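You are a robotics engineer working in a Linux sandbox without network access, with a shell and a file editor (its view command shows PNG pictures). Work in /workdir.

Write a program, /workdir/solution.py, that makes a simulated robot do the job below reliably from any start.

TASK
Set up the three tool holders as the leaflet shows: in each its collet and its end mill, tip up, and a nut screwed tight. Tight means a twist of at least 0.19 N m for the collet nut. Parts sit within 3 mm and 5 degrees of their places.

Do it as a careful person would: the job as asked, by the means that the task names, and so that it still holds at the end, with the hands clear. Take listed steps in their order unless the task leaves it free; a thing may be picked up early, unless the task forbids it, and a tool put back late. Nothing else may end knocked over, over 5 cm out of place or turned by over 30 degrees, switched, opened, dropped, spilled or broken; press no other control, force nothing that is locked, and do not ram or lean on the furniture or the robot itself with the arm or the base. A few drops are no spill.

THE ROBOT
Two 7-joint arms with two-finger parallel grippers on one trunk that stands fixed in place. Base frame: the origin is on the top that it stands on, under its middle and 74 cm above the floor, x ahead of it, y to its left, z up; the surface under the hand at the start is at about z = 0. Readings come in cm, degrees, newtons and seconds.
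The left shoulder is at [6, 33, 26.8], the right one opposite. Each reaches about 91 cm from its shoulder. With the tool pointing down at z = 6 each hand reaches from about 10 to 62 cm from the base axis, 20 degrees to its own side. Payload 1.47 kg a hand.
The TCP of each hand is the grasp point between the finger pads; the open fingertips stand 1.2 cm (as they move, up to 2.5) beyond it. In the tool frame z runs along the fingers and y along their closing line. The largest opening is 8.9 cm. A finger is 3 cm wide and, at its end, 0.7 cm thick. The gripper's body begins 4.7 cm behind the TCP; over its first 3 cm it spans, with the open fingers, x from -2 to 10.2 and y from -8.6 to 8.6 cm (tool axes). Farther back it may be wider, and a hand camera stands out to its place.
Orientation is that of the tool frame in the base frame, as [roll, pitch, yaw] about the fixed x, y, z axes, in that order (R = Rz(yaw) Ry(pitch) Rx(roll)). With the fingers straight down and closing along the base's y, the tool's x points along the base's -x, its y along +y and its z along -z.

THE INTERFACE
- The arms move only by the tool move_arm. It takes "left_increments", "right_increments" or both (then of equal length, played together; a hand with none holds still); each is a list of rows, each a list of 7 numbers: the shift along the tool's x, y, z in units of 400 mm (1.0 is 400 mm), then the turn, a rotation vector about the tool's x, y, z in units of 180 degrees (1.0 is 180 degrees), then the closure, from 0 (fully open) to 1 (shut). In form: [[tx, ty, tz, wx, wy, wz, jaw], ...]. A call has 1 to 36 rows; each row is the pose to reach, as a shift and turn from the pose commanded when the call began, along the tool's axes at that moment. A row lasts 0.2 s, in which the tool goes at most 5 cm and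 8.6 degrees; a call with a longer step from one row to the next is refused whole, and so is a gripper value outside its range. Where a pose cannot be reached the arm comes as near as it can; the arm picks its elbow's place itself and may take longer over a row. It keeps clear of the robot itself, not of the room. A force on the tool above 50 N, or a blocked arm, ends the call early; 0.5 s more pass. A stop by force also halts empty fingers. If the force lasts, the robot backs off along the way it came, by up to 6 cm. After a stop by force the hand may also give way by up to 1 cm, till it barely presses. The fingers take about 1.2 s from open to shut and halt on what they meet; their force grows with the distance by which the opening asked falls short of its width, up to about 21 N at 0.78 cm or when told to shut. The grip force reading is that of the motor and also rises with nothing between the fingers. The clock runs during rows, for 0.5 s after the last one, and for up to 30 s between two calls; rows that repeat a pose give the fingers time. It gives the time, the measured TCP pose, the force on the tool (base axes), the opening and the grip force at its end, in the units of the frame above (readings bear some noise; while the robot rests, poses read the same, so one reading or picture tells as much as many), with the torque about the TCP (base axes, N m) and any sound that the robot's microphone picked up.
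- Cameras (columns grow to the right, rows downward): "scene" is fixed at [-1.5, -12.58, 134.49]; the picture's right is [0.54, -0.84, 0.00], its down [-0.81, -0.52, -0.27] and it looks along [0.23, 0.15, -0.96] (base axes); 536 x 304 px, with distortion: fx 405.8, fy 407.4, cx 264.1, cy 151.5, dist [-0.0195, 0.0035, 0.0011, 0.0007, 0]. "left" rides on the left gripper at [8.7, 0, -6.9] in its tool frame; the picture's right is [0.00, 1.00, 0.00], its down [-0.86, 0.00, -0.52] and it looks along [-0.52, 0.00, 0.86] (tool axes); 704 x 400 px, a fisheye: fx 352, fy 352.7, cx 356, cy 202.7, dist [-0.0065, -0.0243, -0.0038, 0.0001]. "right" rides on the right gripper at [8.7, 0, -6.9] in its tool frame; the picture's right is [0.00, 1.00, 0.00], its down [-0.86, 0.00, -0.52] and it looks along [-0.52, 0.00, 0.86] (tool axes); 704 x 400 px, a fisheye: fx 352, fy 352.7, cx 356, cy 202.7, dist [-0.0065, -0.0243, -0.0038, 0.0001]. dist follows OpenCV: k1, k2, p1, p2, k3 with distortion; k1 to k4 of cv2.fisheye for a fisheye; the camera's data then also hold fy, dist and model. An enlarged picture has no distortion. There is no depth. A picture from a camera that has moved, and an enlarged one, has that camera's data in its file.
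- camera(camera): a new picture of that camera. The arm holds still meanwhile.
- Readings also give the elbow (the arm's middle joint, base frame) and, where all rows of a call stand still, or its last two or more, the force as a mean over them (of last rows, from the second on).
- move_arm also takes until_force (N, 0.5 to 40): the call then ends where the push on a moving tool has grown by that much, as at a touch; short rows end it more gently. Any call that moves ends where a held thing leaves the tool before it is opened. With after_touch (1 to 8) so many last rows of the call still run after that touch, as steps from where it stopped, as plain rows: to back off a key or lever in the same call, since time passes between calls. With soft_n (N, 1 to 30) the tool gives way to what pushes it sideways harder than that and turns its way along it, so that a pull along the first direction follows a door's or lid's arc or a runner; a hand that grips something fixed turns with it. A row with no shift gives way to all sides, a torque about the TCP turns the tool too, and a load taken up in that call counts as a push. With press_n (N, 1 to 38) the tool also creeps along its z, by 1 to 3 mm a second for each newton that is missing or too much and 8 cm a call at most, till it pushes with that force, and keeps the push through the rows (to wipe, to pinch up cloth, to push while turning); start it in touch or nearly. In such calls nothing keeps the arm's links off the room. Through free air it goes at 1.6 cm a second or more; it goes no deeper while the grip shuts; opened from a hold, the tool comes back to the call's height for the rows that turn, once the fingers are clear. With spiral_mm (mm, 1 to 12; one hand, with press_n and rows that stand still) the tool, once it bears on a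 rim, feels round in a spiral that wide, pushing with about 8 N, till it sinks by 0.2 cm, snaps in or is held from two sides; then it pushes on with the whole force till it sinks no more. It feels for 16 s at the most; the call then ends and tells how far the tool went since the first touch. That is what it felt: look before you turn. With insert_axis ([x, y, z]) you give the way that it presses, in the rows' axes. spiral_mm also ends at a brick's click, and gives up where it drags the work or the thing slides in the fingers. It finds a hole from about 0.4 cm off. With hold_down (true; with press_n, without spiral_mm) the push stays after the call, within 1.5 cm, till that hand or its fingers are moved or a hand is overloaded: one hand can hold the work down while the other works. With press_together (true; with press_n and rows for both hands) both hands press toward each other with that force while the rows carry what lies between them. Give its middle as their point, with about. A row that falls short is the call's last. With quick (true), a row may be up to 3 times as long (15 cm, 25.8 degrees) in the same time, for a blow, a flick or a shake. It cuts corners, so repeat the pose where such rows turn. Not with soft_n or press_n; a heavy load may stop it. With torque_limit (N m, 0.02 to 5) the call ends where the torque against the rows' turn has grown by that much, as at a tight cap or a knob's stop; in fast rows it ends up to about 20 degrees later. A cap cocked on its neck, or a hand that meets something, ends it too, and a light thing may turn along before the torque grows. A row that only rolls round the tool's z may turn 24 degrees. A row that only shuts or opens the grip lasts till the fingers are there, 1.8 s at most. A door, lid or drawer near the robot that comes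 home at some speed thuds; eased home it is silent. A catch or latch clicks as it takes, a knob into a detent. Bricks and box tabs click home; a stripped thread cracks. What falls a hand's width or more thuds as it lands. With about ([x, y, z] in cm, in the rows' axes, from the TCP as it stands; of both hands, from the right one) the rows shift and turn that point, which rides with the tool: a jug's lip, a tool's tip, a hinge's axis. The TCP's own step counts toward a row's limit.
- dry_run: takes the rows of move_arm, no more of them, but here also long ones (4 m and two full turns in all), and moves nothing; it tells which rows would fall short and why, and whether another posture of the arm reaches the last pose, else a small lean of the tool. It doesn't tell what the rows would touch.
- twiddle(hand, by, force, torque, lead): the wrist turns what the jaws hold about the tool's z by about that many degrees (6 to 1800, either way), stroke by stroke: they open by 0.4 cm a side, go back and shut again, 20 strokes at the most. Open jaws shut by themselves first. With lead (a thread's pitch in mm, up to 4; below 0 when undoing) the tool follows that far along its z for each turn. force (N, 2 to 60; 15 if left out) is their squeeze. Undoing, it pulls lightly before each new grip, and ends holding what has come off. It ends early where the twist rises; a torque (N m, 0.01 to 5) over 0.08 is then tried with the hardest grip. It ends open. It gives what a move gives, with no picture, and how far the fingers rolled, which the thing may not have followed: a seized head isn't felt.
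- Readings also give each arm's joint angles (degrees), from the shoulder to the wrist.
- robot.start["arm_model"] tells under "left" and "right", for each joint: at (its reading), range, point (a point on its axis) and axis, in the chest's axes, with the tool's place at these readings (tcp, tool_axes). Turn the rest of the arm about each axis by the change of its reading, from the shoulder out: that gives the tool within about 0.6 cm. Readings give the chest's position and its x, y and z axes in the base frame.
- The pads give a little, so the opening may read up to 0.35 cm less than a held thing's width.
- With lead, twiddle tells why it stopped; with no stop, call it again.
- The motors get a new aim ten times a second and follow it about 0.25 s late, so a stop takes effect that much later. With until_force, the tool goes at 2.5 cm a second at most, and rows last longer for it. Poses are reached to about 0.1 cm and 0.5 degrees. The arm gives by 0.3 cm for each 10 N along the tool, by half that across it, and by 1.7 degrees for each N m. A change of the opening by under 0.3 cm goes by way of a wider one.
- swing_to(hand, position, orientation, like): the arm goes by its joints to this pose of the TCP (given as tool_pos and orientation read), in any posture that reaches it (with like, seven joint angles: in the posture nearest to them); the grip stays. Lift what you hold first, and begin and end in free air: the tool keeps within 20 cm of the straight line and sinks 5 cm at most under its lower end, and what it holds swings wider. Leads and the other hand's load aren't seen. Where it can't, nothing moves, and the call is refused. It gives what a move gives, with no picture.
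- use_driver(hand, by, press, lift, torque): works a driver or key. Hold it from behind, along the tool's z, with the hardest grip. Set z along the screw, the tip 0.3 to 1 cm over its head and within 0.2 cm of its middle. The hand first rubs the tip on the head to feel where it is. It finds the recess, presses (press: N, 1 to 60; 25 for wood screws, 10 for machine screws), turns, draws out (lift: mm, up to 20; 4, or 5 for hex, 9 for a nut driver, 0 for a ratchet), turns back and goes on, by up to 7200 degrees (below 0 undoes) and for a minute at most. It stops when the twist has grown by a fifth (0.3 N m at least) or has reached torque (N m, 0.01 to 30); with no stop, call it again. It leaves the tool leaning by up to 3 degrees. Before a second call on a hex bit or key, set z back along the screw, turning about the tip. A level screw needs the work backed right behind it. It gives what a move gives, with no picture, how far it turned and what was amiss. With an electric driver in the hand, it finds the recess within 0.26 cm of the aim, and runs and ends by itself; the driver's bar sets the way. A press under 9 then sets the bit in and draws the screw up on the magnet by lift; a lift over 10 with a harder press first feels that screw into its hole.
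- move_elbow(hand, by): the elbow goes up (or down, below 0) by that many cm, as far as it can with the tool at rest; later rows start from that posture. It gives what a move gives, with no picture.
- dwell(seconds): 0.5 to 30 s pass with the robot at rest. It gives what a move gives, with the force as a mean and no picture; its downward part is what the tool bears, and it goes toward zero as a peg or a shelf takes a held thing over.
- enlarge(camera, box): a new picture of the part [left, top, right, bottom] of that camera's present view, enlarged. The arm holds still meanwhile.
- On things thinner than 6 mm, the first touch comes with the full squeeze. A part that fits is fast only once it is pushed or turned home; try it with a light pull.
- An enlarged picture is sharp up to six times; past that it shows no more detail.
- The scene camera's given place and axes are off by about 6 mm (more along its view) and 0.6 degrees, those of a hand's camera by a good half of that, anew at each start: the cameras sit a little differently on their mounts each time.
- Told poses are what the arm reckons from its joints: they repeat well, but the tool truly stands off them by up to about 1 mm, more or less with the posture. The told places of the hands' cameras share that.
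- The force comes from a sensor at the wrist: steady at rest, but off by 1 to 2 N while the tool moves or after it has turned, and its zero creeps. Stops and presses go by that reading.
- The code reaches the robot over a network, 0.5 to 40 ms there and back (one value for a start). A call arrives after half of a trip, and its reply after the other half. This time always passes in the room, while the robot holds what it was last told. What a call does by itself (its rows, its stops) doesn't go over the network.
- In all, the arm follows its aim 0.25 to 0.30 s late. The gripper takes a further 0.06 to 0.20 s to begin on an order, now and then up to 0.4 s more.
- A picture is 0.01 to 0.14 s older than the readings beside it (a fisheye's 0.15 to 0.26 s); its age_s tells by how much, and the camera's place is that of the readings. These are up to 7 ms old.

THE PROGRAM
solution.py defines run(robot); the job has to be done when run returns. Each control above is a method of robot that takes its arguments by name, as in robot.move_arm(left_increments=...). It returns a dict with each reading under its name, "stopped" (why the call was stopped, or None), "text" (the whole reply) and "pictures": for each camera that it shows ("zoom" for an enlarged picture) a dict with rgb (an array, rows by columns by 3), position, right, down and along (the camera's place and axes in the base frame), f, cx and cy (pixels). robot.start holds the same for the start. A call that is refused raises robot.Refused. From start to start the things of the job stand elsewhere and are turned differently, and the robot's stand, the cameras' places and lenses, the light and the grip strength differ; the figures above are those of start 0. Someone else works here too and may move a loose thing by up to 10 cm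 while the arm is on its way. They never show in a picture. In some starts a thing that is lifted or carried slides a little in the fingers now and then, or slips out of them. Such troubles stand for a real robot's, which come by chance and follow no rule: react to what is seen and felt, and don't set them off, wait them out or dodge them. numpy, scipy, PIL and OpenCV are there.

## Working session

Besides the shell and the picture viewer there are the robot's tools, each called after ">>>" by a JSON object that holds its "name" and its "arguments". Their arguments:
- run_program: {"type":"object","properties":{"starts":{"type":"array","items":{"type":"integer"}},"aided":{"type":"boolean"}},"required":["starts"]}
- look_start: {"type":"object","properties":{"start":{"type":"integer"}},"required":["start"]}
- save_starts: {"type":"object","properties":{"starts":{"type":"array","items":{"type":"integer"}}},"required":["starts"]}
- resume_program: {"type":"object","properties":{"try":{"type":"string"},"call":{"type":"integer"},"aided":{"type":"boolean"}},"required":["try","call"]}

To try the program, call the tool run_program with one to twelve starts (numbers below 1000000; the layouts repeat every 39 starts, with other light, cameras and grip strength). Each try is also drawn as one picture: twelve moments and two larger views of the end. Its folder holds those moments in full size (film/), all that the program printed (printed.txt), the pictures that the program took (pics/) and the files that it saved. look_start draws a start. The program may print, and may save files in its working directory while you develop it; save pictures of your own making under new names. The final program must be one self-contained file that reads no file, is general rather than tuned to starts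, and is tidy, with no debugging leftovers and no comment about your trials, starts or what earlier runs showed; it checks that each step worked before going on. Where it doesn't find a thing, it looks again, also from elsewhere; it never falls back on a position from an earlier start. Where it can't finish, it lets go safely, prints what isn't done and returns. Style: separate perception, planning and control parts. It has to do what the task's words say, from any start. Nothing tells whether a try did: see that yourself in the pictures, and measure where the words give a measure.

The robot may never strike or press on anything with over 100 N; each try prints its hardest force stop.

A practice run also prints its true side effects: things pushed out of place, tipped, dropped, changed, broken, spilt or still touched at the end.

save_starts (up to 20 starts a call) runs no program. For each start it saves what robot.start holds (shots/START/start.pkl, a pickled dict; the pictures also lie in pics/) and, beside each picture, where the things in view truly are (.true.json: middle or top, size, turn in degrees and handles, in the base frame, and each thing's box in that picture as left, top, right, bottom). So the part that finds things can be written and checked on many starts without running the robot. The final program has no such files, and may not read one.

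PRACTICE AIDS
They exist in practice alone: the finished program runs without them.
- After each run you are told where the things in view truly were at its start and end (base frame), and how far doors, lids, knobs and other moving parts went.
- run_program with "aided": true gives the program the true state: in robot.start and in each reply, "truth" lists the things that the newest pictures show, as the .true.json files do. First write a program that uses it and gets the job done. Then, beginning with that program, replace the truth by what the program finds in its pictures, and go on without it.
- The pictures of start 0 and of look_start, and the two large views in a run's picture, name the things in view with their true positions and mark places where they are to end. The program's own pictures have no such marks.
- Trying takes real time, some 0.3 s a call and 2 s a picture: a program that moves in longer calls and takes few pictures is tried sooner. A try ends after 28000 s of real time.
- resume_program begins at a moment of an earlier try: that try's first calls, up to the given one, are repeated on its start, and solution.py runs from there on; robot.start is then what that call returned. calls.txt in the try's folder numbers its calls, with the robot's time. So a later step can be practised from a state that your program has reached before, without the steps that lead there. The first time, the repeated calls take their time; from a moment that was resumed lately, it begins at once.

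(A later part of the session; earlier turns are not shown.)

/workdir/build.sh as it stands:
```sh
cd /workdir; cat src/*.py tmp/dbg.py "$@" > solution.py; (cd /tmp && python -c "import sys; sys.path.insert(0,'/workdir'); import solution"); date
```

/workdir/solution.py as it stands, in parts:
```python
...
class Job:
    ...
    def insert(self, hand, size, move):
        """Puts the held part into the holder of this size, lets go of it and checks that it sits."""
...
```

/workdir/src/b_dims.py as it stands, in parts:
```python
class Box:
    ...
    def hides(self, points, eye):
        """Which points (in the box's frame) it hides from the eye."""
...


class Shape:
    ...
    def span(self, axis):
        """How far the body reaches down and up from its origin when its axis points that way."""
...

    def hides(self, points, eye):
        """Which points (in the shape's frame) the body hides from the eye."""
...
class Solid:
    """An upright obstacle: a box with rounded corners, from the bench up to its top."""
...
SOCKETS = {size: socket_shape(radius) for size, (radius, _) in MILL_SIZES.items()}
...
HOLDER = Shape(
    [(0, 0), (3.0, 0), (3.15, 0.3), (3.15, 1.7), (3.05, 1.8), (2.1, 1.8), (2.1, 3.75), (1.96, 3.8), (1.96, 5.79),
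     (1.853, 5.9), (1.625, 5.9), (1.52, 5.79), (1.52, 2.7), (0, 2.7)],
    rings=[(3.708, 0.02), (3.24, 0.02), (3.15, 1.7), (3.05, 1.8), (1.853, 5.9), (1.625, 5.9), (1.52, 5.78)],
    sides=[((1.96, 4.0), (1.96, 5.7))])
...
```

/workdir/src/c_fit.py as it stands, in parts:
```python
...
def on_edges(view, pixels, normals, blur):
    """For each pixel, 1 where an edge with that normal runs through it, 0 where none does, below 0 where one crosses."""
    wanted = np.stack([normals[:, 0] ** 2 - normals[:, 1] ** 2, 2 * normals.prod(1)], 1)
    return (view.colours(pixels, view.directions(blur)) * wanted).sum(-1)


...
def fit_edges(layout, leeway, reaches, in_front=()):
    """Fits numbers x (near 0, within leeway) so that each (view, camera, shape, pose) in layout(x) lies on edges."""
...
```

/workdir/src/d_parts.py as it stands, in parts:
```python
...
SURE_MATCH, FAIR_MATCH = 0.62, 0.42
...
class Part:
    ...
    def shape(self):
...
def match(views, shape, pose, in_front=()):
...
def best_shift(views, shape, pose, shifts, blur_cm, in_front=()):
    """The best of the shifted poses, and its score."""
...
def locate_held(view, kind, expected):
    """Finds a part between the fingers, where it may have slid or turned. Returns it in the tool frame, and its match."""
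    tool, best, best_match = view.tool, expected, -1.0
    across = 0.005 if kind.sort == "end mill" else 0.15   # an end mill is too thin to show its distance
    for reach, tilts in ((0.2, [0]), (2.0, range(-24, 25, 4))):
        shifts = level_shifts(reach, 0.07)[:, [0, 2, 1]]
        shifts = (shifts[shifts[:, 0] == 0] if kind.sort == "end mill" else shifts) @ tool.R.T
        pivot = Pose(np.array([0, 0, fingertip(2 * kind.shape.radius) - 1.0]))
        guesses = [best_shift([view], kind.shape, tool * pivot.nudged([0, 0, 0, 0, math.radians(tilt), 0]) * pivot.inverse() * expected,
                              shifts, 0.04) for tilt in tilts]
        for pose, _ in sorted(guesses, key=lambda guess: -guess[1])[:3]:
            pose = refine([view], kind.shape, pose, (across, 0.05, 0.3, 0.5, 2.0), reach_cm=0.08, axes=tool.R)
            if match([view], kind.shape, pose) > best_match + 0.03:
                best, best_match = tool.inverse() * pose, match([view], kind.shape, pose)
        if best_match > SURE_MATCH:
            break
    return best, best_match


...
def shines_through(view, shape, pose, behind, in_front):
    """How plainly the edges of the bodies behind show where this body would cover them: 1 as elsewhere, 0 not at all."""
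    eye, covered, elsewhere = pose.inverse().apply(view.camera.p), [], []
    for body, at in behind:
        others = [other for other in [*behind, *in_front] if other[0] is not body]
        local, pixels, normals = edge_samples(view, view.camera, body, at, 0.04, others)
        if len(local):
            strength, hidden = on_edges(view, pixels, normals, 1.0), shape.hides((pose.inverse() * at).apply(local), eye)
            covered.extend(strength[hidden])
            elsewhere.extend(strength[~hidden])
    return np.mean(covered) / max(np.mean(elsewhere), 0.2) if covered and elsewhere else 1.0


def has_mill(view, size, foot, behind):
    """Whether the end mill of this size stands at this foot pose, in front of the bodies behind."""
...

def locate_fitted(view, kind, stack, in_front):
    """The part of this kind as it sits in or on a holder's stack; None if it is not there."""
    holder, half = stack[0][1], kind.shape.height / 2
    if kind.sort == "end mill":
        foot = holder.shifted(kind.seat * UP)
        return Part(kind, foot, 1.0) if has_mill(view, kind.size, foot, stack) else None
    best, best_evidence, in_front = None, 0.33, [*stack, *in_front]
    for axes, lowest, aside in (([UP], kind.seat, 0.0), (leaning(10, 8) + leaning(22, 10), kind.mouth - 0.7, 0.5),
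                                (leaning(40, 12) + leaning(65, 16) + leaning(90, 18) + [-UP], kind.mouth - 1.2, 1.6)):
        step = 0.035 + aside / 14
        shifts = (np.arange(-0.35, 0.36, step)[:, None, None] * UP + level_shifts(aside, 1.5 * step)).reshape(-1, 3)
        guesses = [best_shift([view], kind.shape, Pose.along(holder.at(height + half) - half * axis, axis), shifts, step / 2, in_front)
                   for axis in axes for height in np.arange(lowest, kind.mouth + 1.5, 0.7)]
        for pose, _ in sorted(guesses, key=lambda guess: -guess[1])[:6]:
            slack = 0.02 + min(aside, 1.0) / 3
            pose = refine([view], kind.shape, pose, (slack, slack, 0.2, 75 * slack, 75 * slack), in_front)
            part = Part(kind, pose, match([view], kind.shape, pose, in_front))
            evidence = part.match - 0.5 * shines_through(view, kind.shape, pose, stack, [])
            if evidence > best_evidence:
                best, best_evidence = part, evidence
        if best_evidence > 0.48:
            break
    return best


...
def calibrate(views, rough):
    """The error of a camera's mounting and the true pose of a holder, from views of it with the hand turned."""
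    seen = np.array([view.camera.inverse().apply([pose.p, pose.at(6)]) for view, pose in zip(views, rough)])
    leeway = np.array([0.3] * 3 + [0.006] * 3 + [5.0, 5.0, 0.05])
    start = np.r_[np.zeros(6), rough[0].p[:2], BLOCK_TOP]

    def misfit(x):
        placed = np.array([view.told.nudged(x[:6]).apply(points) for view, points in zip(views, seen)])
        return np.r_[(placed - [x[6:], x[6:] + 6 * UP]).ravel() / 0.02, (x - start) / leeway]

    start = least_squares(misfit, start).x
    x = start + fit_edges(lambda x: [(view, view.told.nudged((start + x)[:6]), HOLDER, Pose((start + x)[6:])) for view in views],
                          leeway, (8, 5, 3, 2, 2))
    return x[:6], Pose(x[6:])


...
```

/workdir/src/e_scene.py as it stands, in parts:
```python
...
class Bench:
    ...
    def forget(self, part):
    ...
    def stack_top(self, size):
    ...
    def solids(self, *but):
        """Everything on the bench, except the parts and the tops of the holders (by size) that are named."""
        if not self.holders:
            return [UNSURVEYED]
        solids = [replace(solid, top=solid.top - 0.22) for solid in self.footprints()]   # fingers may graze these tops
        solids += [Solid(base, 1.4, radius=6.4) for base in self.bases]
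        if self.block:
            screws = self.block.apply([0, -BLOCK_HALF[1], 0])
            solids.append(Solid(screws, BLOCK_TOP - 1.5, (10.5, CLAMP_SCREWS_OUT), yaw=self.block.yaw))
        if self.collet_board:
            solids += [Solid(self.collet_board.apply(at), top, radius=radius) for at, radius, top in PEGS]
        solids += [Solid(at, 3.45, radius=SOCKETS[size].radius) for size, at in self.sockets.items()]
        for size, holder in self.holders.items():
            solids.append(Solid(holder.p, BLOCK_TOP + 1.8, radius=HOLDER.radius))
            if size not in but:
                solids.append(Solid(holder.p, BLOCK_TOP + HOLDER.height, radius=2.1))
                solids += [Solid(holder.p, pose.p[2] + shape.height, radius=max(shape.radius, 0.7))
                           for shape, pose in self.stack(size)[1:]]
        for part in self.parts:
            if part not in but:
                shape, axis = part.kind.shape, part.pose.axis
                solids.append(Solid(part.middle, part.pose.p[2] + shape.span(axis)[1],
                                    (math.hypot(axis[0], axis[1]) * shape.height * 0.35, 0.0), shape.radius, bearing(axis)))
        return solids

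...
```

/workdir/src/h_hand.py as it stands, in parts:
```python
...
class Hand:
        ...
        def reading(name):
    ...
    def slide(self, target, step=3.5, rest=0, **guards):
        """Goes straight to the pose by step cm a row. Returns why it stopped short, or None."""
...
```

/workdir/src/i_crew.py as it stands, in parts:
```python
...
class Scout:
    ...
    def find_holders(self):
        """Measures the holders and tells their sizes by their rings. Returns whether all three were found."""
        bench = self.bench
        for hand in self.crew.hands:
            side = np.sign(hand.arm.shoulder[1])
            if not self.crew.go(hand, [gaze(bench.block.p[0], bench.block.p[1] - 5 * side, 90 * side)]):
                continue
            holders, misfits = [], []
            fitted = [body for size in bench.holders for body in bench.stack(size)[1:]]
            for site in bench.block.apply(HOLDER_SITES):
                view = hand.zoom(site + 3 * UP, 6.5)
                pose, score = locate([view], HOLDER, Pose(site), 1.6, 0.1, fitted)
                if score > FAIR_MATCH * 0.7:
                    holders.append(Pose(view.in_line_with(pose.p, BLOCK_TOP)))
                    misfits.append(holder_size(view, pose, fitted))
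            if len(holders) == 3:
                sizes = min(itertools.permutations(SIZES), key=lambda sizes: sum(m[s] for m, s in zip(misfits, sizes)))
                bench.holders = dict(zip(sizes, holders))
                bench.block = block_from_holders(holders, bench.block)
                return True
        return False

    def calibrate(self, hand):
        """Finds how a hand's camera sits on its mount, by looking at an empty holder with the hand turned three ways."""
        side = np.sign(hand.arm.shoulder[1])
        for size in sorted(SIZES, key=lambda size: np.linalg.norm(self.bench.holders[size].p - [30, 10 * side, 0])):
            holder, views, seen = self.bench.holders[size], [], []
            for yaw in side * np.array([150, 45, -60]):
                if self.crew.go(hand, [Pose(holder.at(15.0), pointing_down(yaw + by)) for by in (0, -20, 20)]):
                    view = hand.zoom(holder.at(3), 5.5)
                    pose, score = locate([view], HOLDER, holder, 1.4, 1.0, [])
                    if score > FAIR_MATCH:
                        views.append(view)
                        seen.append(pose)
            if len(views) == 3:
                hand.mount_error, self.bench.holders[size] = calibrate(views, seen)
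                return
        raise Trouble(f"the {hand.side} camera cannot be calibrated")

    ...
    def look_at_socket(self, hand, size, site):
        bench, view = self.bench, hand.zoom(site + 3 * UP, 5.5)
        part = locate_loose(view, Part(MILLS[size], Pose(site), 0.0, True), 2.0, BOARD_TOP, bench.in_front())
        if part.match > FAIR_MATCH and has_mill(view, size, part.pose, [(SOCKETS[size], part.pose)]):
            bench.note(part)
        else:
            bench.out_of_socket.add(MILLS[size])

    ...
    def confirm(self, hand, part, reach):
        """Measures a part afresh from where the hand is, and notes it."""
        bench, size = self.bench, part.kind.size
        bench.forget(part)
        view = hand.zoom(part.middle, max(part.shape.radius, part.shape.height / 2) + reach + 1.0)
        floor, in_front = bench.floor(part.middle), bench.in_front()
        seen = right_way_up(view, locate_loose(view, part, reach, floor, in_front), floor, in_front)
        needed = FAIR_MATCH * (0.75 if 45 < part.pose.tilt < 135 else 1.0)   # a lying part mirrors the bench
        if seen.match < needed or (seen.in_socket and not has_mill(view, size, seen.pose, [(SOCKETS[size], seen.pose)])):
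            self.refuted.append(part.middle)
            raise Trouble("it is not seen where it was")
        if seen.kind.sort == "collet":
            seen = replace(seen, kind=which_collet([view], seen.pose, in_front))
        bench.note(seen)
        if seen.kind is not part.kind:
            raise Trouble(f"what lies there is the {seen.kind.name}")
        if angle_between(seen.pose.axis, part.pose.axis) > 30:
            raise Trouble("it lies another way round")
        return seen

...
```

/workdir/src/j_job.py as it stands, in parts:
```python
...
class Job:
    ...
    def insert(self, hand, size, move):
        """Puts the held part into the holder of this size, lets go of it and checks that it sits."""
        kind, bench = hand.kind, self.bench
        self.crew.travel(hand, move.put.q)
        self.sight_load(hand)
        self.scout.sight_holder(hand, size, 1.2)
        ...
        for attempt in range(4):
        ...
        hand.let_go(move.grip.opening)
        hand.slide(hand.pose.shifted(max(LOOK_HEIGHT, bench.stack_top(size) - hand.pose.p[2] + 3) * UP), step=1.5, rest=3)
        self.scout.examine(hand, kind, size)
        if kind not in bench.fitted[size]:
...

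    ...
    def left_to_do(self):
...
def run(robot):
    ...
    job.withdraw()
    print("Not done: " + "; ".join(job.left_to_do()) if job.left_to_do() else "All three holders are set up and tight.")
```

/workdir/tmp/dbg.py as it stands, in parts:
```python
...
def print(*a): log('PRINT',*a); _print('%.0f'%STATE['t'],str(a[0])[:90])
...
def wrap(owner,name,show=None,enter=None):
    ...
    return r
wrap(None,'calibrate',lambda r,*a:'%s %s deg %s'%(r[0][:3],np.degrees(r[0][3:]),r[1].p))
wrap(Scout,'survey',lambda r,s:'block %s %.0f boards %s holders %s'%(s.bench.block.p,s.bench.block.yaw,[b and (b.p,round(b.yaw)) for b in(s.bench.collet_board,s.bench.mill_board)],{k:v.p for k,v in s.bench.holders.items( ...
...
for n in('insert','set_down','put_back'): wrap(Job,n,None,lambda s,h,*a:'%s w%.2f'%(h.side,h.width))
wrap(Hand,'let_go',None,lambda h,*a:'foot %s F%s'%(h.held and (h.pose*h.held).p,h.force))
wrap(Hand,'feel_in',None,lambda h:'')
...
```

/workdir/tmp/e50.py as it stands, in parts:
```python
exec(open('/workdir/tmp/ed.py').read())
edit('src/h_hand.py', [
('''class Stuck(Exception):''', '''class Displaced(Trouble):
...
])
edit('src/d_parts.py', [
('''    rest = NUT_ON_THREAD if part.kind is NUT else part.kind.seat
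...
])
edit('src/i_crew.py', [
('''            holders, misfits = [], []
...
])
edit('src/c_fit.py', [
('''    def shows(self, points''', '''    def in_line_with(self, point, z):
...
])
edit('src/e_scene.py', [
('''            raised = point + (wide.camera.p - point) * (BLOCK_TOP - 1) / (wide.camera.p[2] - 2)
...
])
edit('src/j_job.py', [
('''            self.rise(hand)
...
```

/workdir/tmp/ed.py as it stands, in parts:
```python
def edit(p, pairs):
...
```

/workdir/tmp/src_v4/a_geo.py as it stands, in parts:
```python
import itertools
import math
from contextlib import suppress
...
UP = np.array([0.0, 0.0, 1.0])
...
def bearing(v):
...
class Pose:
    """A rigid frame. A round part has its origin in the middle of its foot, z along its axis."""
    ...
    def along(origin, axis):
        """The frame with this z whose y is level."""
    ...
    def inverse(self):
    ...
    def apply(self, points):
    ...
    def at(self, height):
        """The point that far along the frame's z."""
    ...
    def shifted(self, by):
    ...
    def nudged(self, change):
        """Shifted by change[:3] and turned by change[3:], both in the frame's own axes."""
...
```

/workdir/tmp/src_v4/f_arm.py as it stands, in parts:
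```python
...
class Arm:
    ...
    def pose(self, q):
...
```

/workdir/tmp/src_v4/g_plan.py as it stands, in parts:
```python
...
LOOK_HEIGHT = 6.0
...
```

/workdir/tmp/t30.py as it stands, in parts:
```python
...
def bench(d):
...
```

```bash
cd /workdir; cat > tmp/e51.py <<'EOF'
exec(open('/workdir/tmp/ed.py').read())
edit('src/c_fit.py', [
('"""For each pixel, 1 where an edge with that normal runs through it, 0 where none does, below 0 where one crosses."""',
 '"""For each pixel: 1 if an edge with that normal runs through it, 0 if none does, below 0 if one crosses."""'),
])
edit('src/d_parts.py', [
('"""Finds a part between the fingers, where it may have slid or turned. Returns it in the tool frame, and its match."""',
 '"""Finds a part between the fingers, where it may have slid or turned. Returns its tool-frame pose and match."""'),
('''        guesses = [best_shift([view], kind.shape, tool * pivot.nudged([0, 0, 0, 0, math.radians(tilt), 0]) * pivot.inverse() * expected,
                              shifts, 0.04) for tilt in tilts]
''', '''        swings = [pivot.nudged([0, 0, 0, 0, math.radians(tilt), 0]) * pivot.inverse() for tilt in tilts]
        guesses = [best_shift([view], kind.shape, tool * swing * expected, shifts, 0.04) for swing in swings]
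'''),
('"""How plainly the edges of the bodies behind show where this body would cover them: 1 as elsewhere, 0 not at all."""',
 '"""How plainly the edges of the bodies behind show where this body would cover them: 1 as elsewhere, 0 not."""'),
('''            strength, hidden = on_edges(view, pixels, normals, 1.0), shape.hides((pose.inverse() * at).apply(local), eye)
''', '''            strength = on_edges(view, pixels, normals, 1.0)
            hidden = shape.hides((pose.inverse() * at).apply(local), eye)
'''),
('''        guesses = [best_shift([view], kind.shape, Pose.along(holder.at(height + half) - half * axis, axis), shifts, step / 2, in_front)
                   for axis in axes for height in np.arange(lowest, kind.mouth + 1.5, 0.7)]
''', '''        poses = [Pose.along(holder.at(height + half) - half * axis, axis)
                 for axis in axes for height in np.arange(lowest, kind.mouth + 1.5, 0.7)]
        guesses = [best_shift([view], kind.shape, pose, shifts, step / 2, in_front) for pose in poses]
'''),
('''    start = least_squares(misfit, start).x
    x = start + fit_edges(lambda x: [(view, view.told.nudged((start + x)[:6]), HOLDER, Pose((start + x)[6:])) for view in views],
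                          leeway, (8, 5, 3, 2, 2))
''', '''    def layout(change):
        x = first + change
        return [(view, view.told.nudged(x[:6]), HOLDER, Pose(x[6:])) for view in views]

    first = least_squares(misfit, start).x
    x = first + fit_edges(layout, leeway, (8, 5, 3, 2, 2))
'''),
])
edit('src/e_scene.py', [
('''                solids.append(Solid(part.middle, part.pose.p[2] + shape.span(axis)[1],
                                    (math.hypot(axis[0], axis[1]) * shape.height * 0.35, 0.0), shape.radius, bearing(axis)))
''', '''                top, half = part.pose.p[2] + shape.span(axis)[1], math.hypot(axis[0], axis[1]) * shape.height * 0.35
                solids.append(Solid(part.middle, top, (half, 0.0), shape.radius, bearing(axis)))
'''),
])
edit('src/i_crew.py', [
('''"""Finds how a hand's camera sits on its mount, by looking at an empty holder with the hand turned three ways."""''',
 '''"""Finds how a hand's camera sits on its mount, by looking at a holder with the hand turned three ways."""'''),
('''        if seen.match < needed or (seen.in_socket and not has_mill(view, size, seen.pose, [(SOCKETS[size], seen.pose)])):
''', '''        if seen.match < needed or (seen.in_socket and not fills_socket(view, seen)):
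'''),
('''        if part.match > FAIR_MATCH and has_mill(view, size, part.pose, [(SOCKETS[size], part.pose)]):
''', '''        if part.match > FAIR_MATCH and fills_socket(view, part):
'''),
('''        bench, size = self.bench, part.kind.size
        bench.forget(part)
''', '''        bench = self.bench
        bench.forget(part)
'''),
])
edit('src/d_parts.py', [
('''def locate_fitted(''', '''def fills_socket(view, mill):
    return has_mill(view, mill.kind.size, mill.pose, [(SOCKETS[mill.kind.size], mill.pose)])


def locate_fitted('''),
])
edit('src/j_job.py', [
('''        hand.slide(hand.pose.shifted(max(LOOK_HEIGHT, bench.stack_top(size) - hand.pose.p[2] + 3) * UP), step=1.5, rest=3)
''', '''        lift = max(LOOK_HEIGHT, bench.stack_top(size) - hand.pose.p[2] + 3)
        hand.slide(hand.pose.shifted(lift * UP), step=1.5, rest=3)
'''),
('''    print("Not done: " + "; ".join(job.left_to_do()) if job.left_to_do() else "All three holders are set up and tight.")''',
 '''    left = job.left_to_do()
    print("Not done: " + "; ".join(left) if left else "All three holders are set up and tight.")'''),
])
EOF
python tmp/e51.py; cat src/*.py > tmp/all.py; awk 'length>120' tmp/all.py; python - <<'EOF'
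import ast,re,collections
s=open('/workdir/tmp/all.py').read(); t=ast.parse(s)
names=collections.Counter(re.findall(r'[A-Za-z_]\w*',s))
defs=[]
for n in ast.walk(t):
    if isinstance(n,(ast.FunctionDef,ast.ClassDef)): defs.append(n.name)
    if isinstance(n,ast.Name) and isinstance(n.ctx,ast.Store): defs.append(n.id)
    if isinstance(n,ast.Attribute) and isinstance(n.ctx,ast.Store): defs.append(n.attr)
    if isinstance(n,ast.alias): defs.append(n.asname or n.name)
print([d for d in set(defs) if names[d]<2])
# unused locals
for f in ast.walk(t):
    if isinstance(f,ast.FunctionDef):
        st={n.id for n in ast.walk(f) if isinstance(n,ast.Name) and isinstance(n.ctx,ast.Store)}|{a.arg for a in f.args.args}
        ld={n.id for n in ast.walk(f) if isinstance(n,ast.Name) and isinstance(n.ctx,ast.Load)}
        u=st-ld-{'_','self'}
        if u: print(f.name,u)
EOF
grep -n "\.force\|calibrate(" tmp/all.py
```

```text
['__mul__']
677:def calibrate(views, rough):
1623:        self.width, self.force = float(reading("gripper_width")), reading("force")
1835:    def calibrate(self, hand):
1848:                hand.mount_error, self.bench.holders[size] = calibrate(views, seen)
2016:            self.scout.calibrate(hand)
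```

```bash
cd /workdir; cat > tmp/e52.py <<'EOF'
exec(open('/workdir/tmp/ed.py').read())
edit('src/h_hand.py', [
('''        self.width, self.force = float(reading("gripper_width")), reading("force")''','''        self.width = float(reading("gripper_width"))''')])
edit('src/d_parts.py', [('def calibrate(views, rough):','def fit_mount(views, rough):')])
edit('src/i_crew.py', [('= calibrate(views, seen)','= fit_mount(views, seen)')])
edit('tmp/dbg.py', [("wrap(None,'calibrate'","wrap(None,'fit_mount'"),("h.held).p,h.force))","h.held).p,STATE['rep'].get(h.side+'_force')))")])
edit('src/a_geo.py', [('import itertools\n','''"""Sets up three tool holders as the leaflet shows: collets first, then end mills, then nuts, screwed tight.

Perception fits models of the things to the pictures of the hands' cameras. Planning chooses the arm, the grip and
the way. Control carries that out under force guards, and checks each step by sight and by feel.
"""
import itertools
''')])
EOF
python tmp/e52.py; sh build.sh; cat src/*.py > solution.py; cd /tmp; python -c "import sys; sys.path.insert(0,'/workdir'); import solution"; grep -n "#" /workdir/solution.py | grep -v "=====" | cut -c1-170
```

```text
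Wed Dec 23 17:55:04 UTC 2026
18:# Geometry (centimetres; base frame unless a name says otherwise)
234:# What is known beforehand: the make of the hand and of the things of the job
263:    barrel: tuple   # the straight stretch that the fingers can hold
264:    seat: float     # where its foot ends up
265:    mouth: float    # where its foot enters the holder's stack
330:CLAMP_SCREWS_OUT = 1.1   # they stand out of the block's -y side
335:    + [((x, 4.2, 0), 1.95, 1.5) for x in (-6.6, 0.4, 7.4)]   # place, radius, top
337:# Tints are log(red / green) and log(blue / green).
344:# Perception: fitting round parts to the edges in enlarged pictures
525:# Perception: parts and holders
586:    across = 0.005 if kind.sort == "end mill" else 0.15   # an end mill is too thin to show its distance
611:    allowance = 0.08 + max(0.0, floor - lowest) / 2   # nothing can sink into the floor
831:# Perception: the bench as a whole
836:CABLE_PLUG = np.array([-5.0, 0, 0])   # from the foot of an arm
977:        solids = [replace(solid, top=solid.top - 0.22) for solid in self.footprints()]   # fingers may graze these tops
1051:# Planning: the arms and what they must keep clear of
1284:# Planning: how to hold a part, and how to come at a place with it
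1586:# Control: one hand
1605:GENTLE = 6.0         # newtons at which a guarded move ends
1606:TIGHT_TORQUE = 0.3   # newton metres, safely above the 0.19 that count as tight
1619:        self.kind = self.held = None   # what it holds, and its pose in the tool frame
1620:        self.shunned = []              # tool poses at which the present step went wrong
1733:# Control: getting about, and looking for things
1797:        self.refuted = []       # places where a part was believed to be and was not
1798:        self.last_seen = None   # where the search for a lost part begins
1954:        needed = FAIR_MATCH * (0.75 if 45 < part.pose.tilt < 135 else 1.0)   # a lying part mirrors the bench
2007:# Control: the job
2220:                break   # it resists a light pull, so it has caught after all
```

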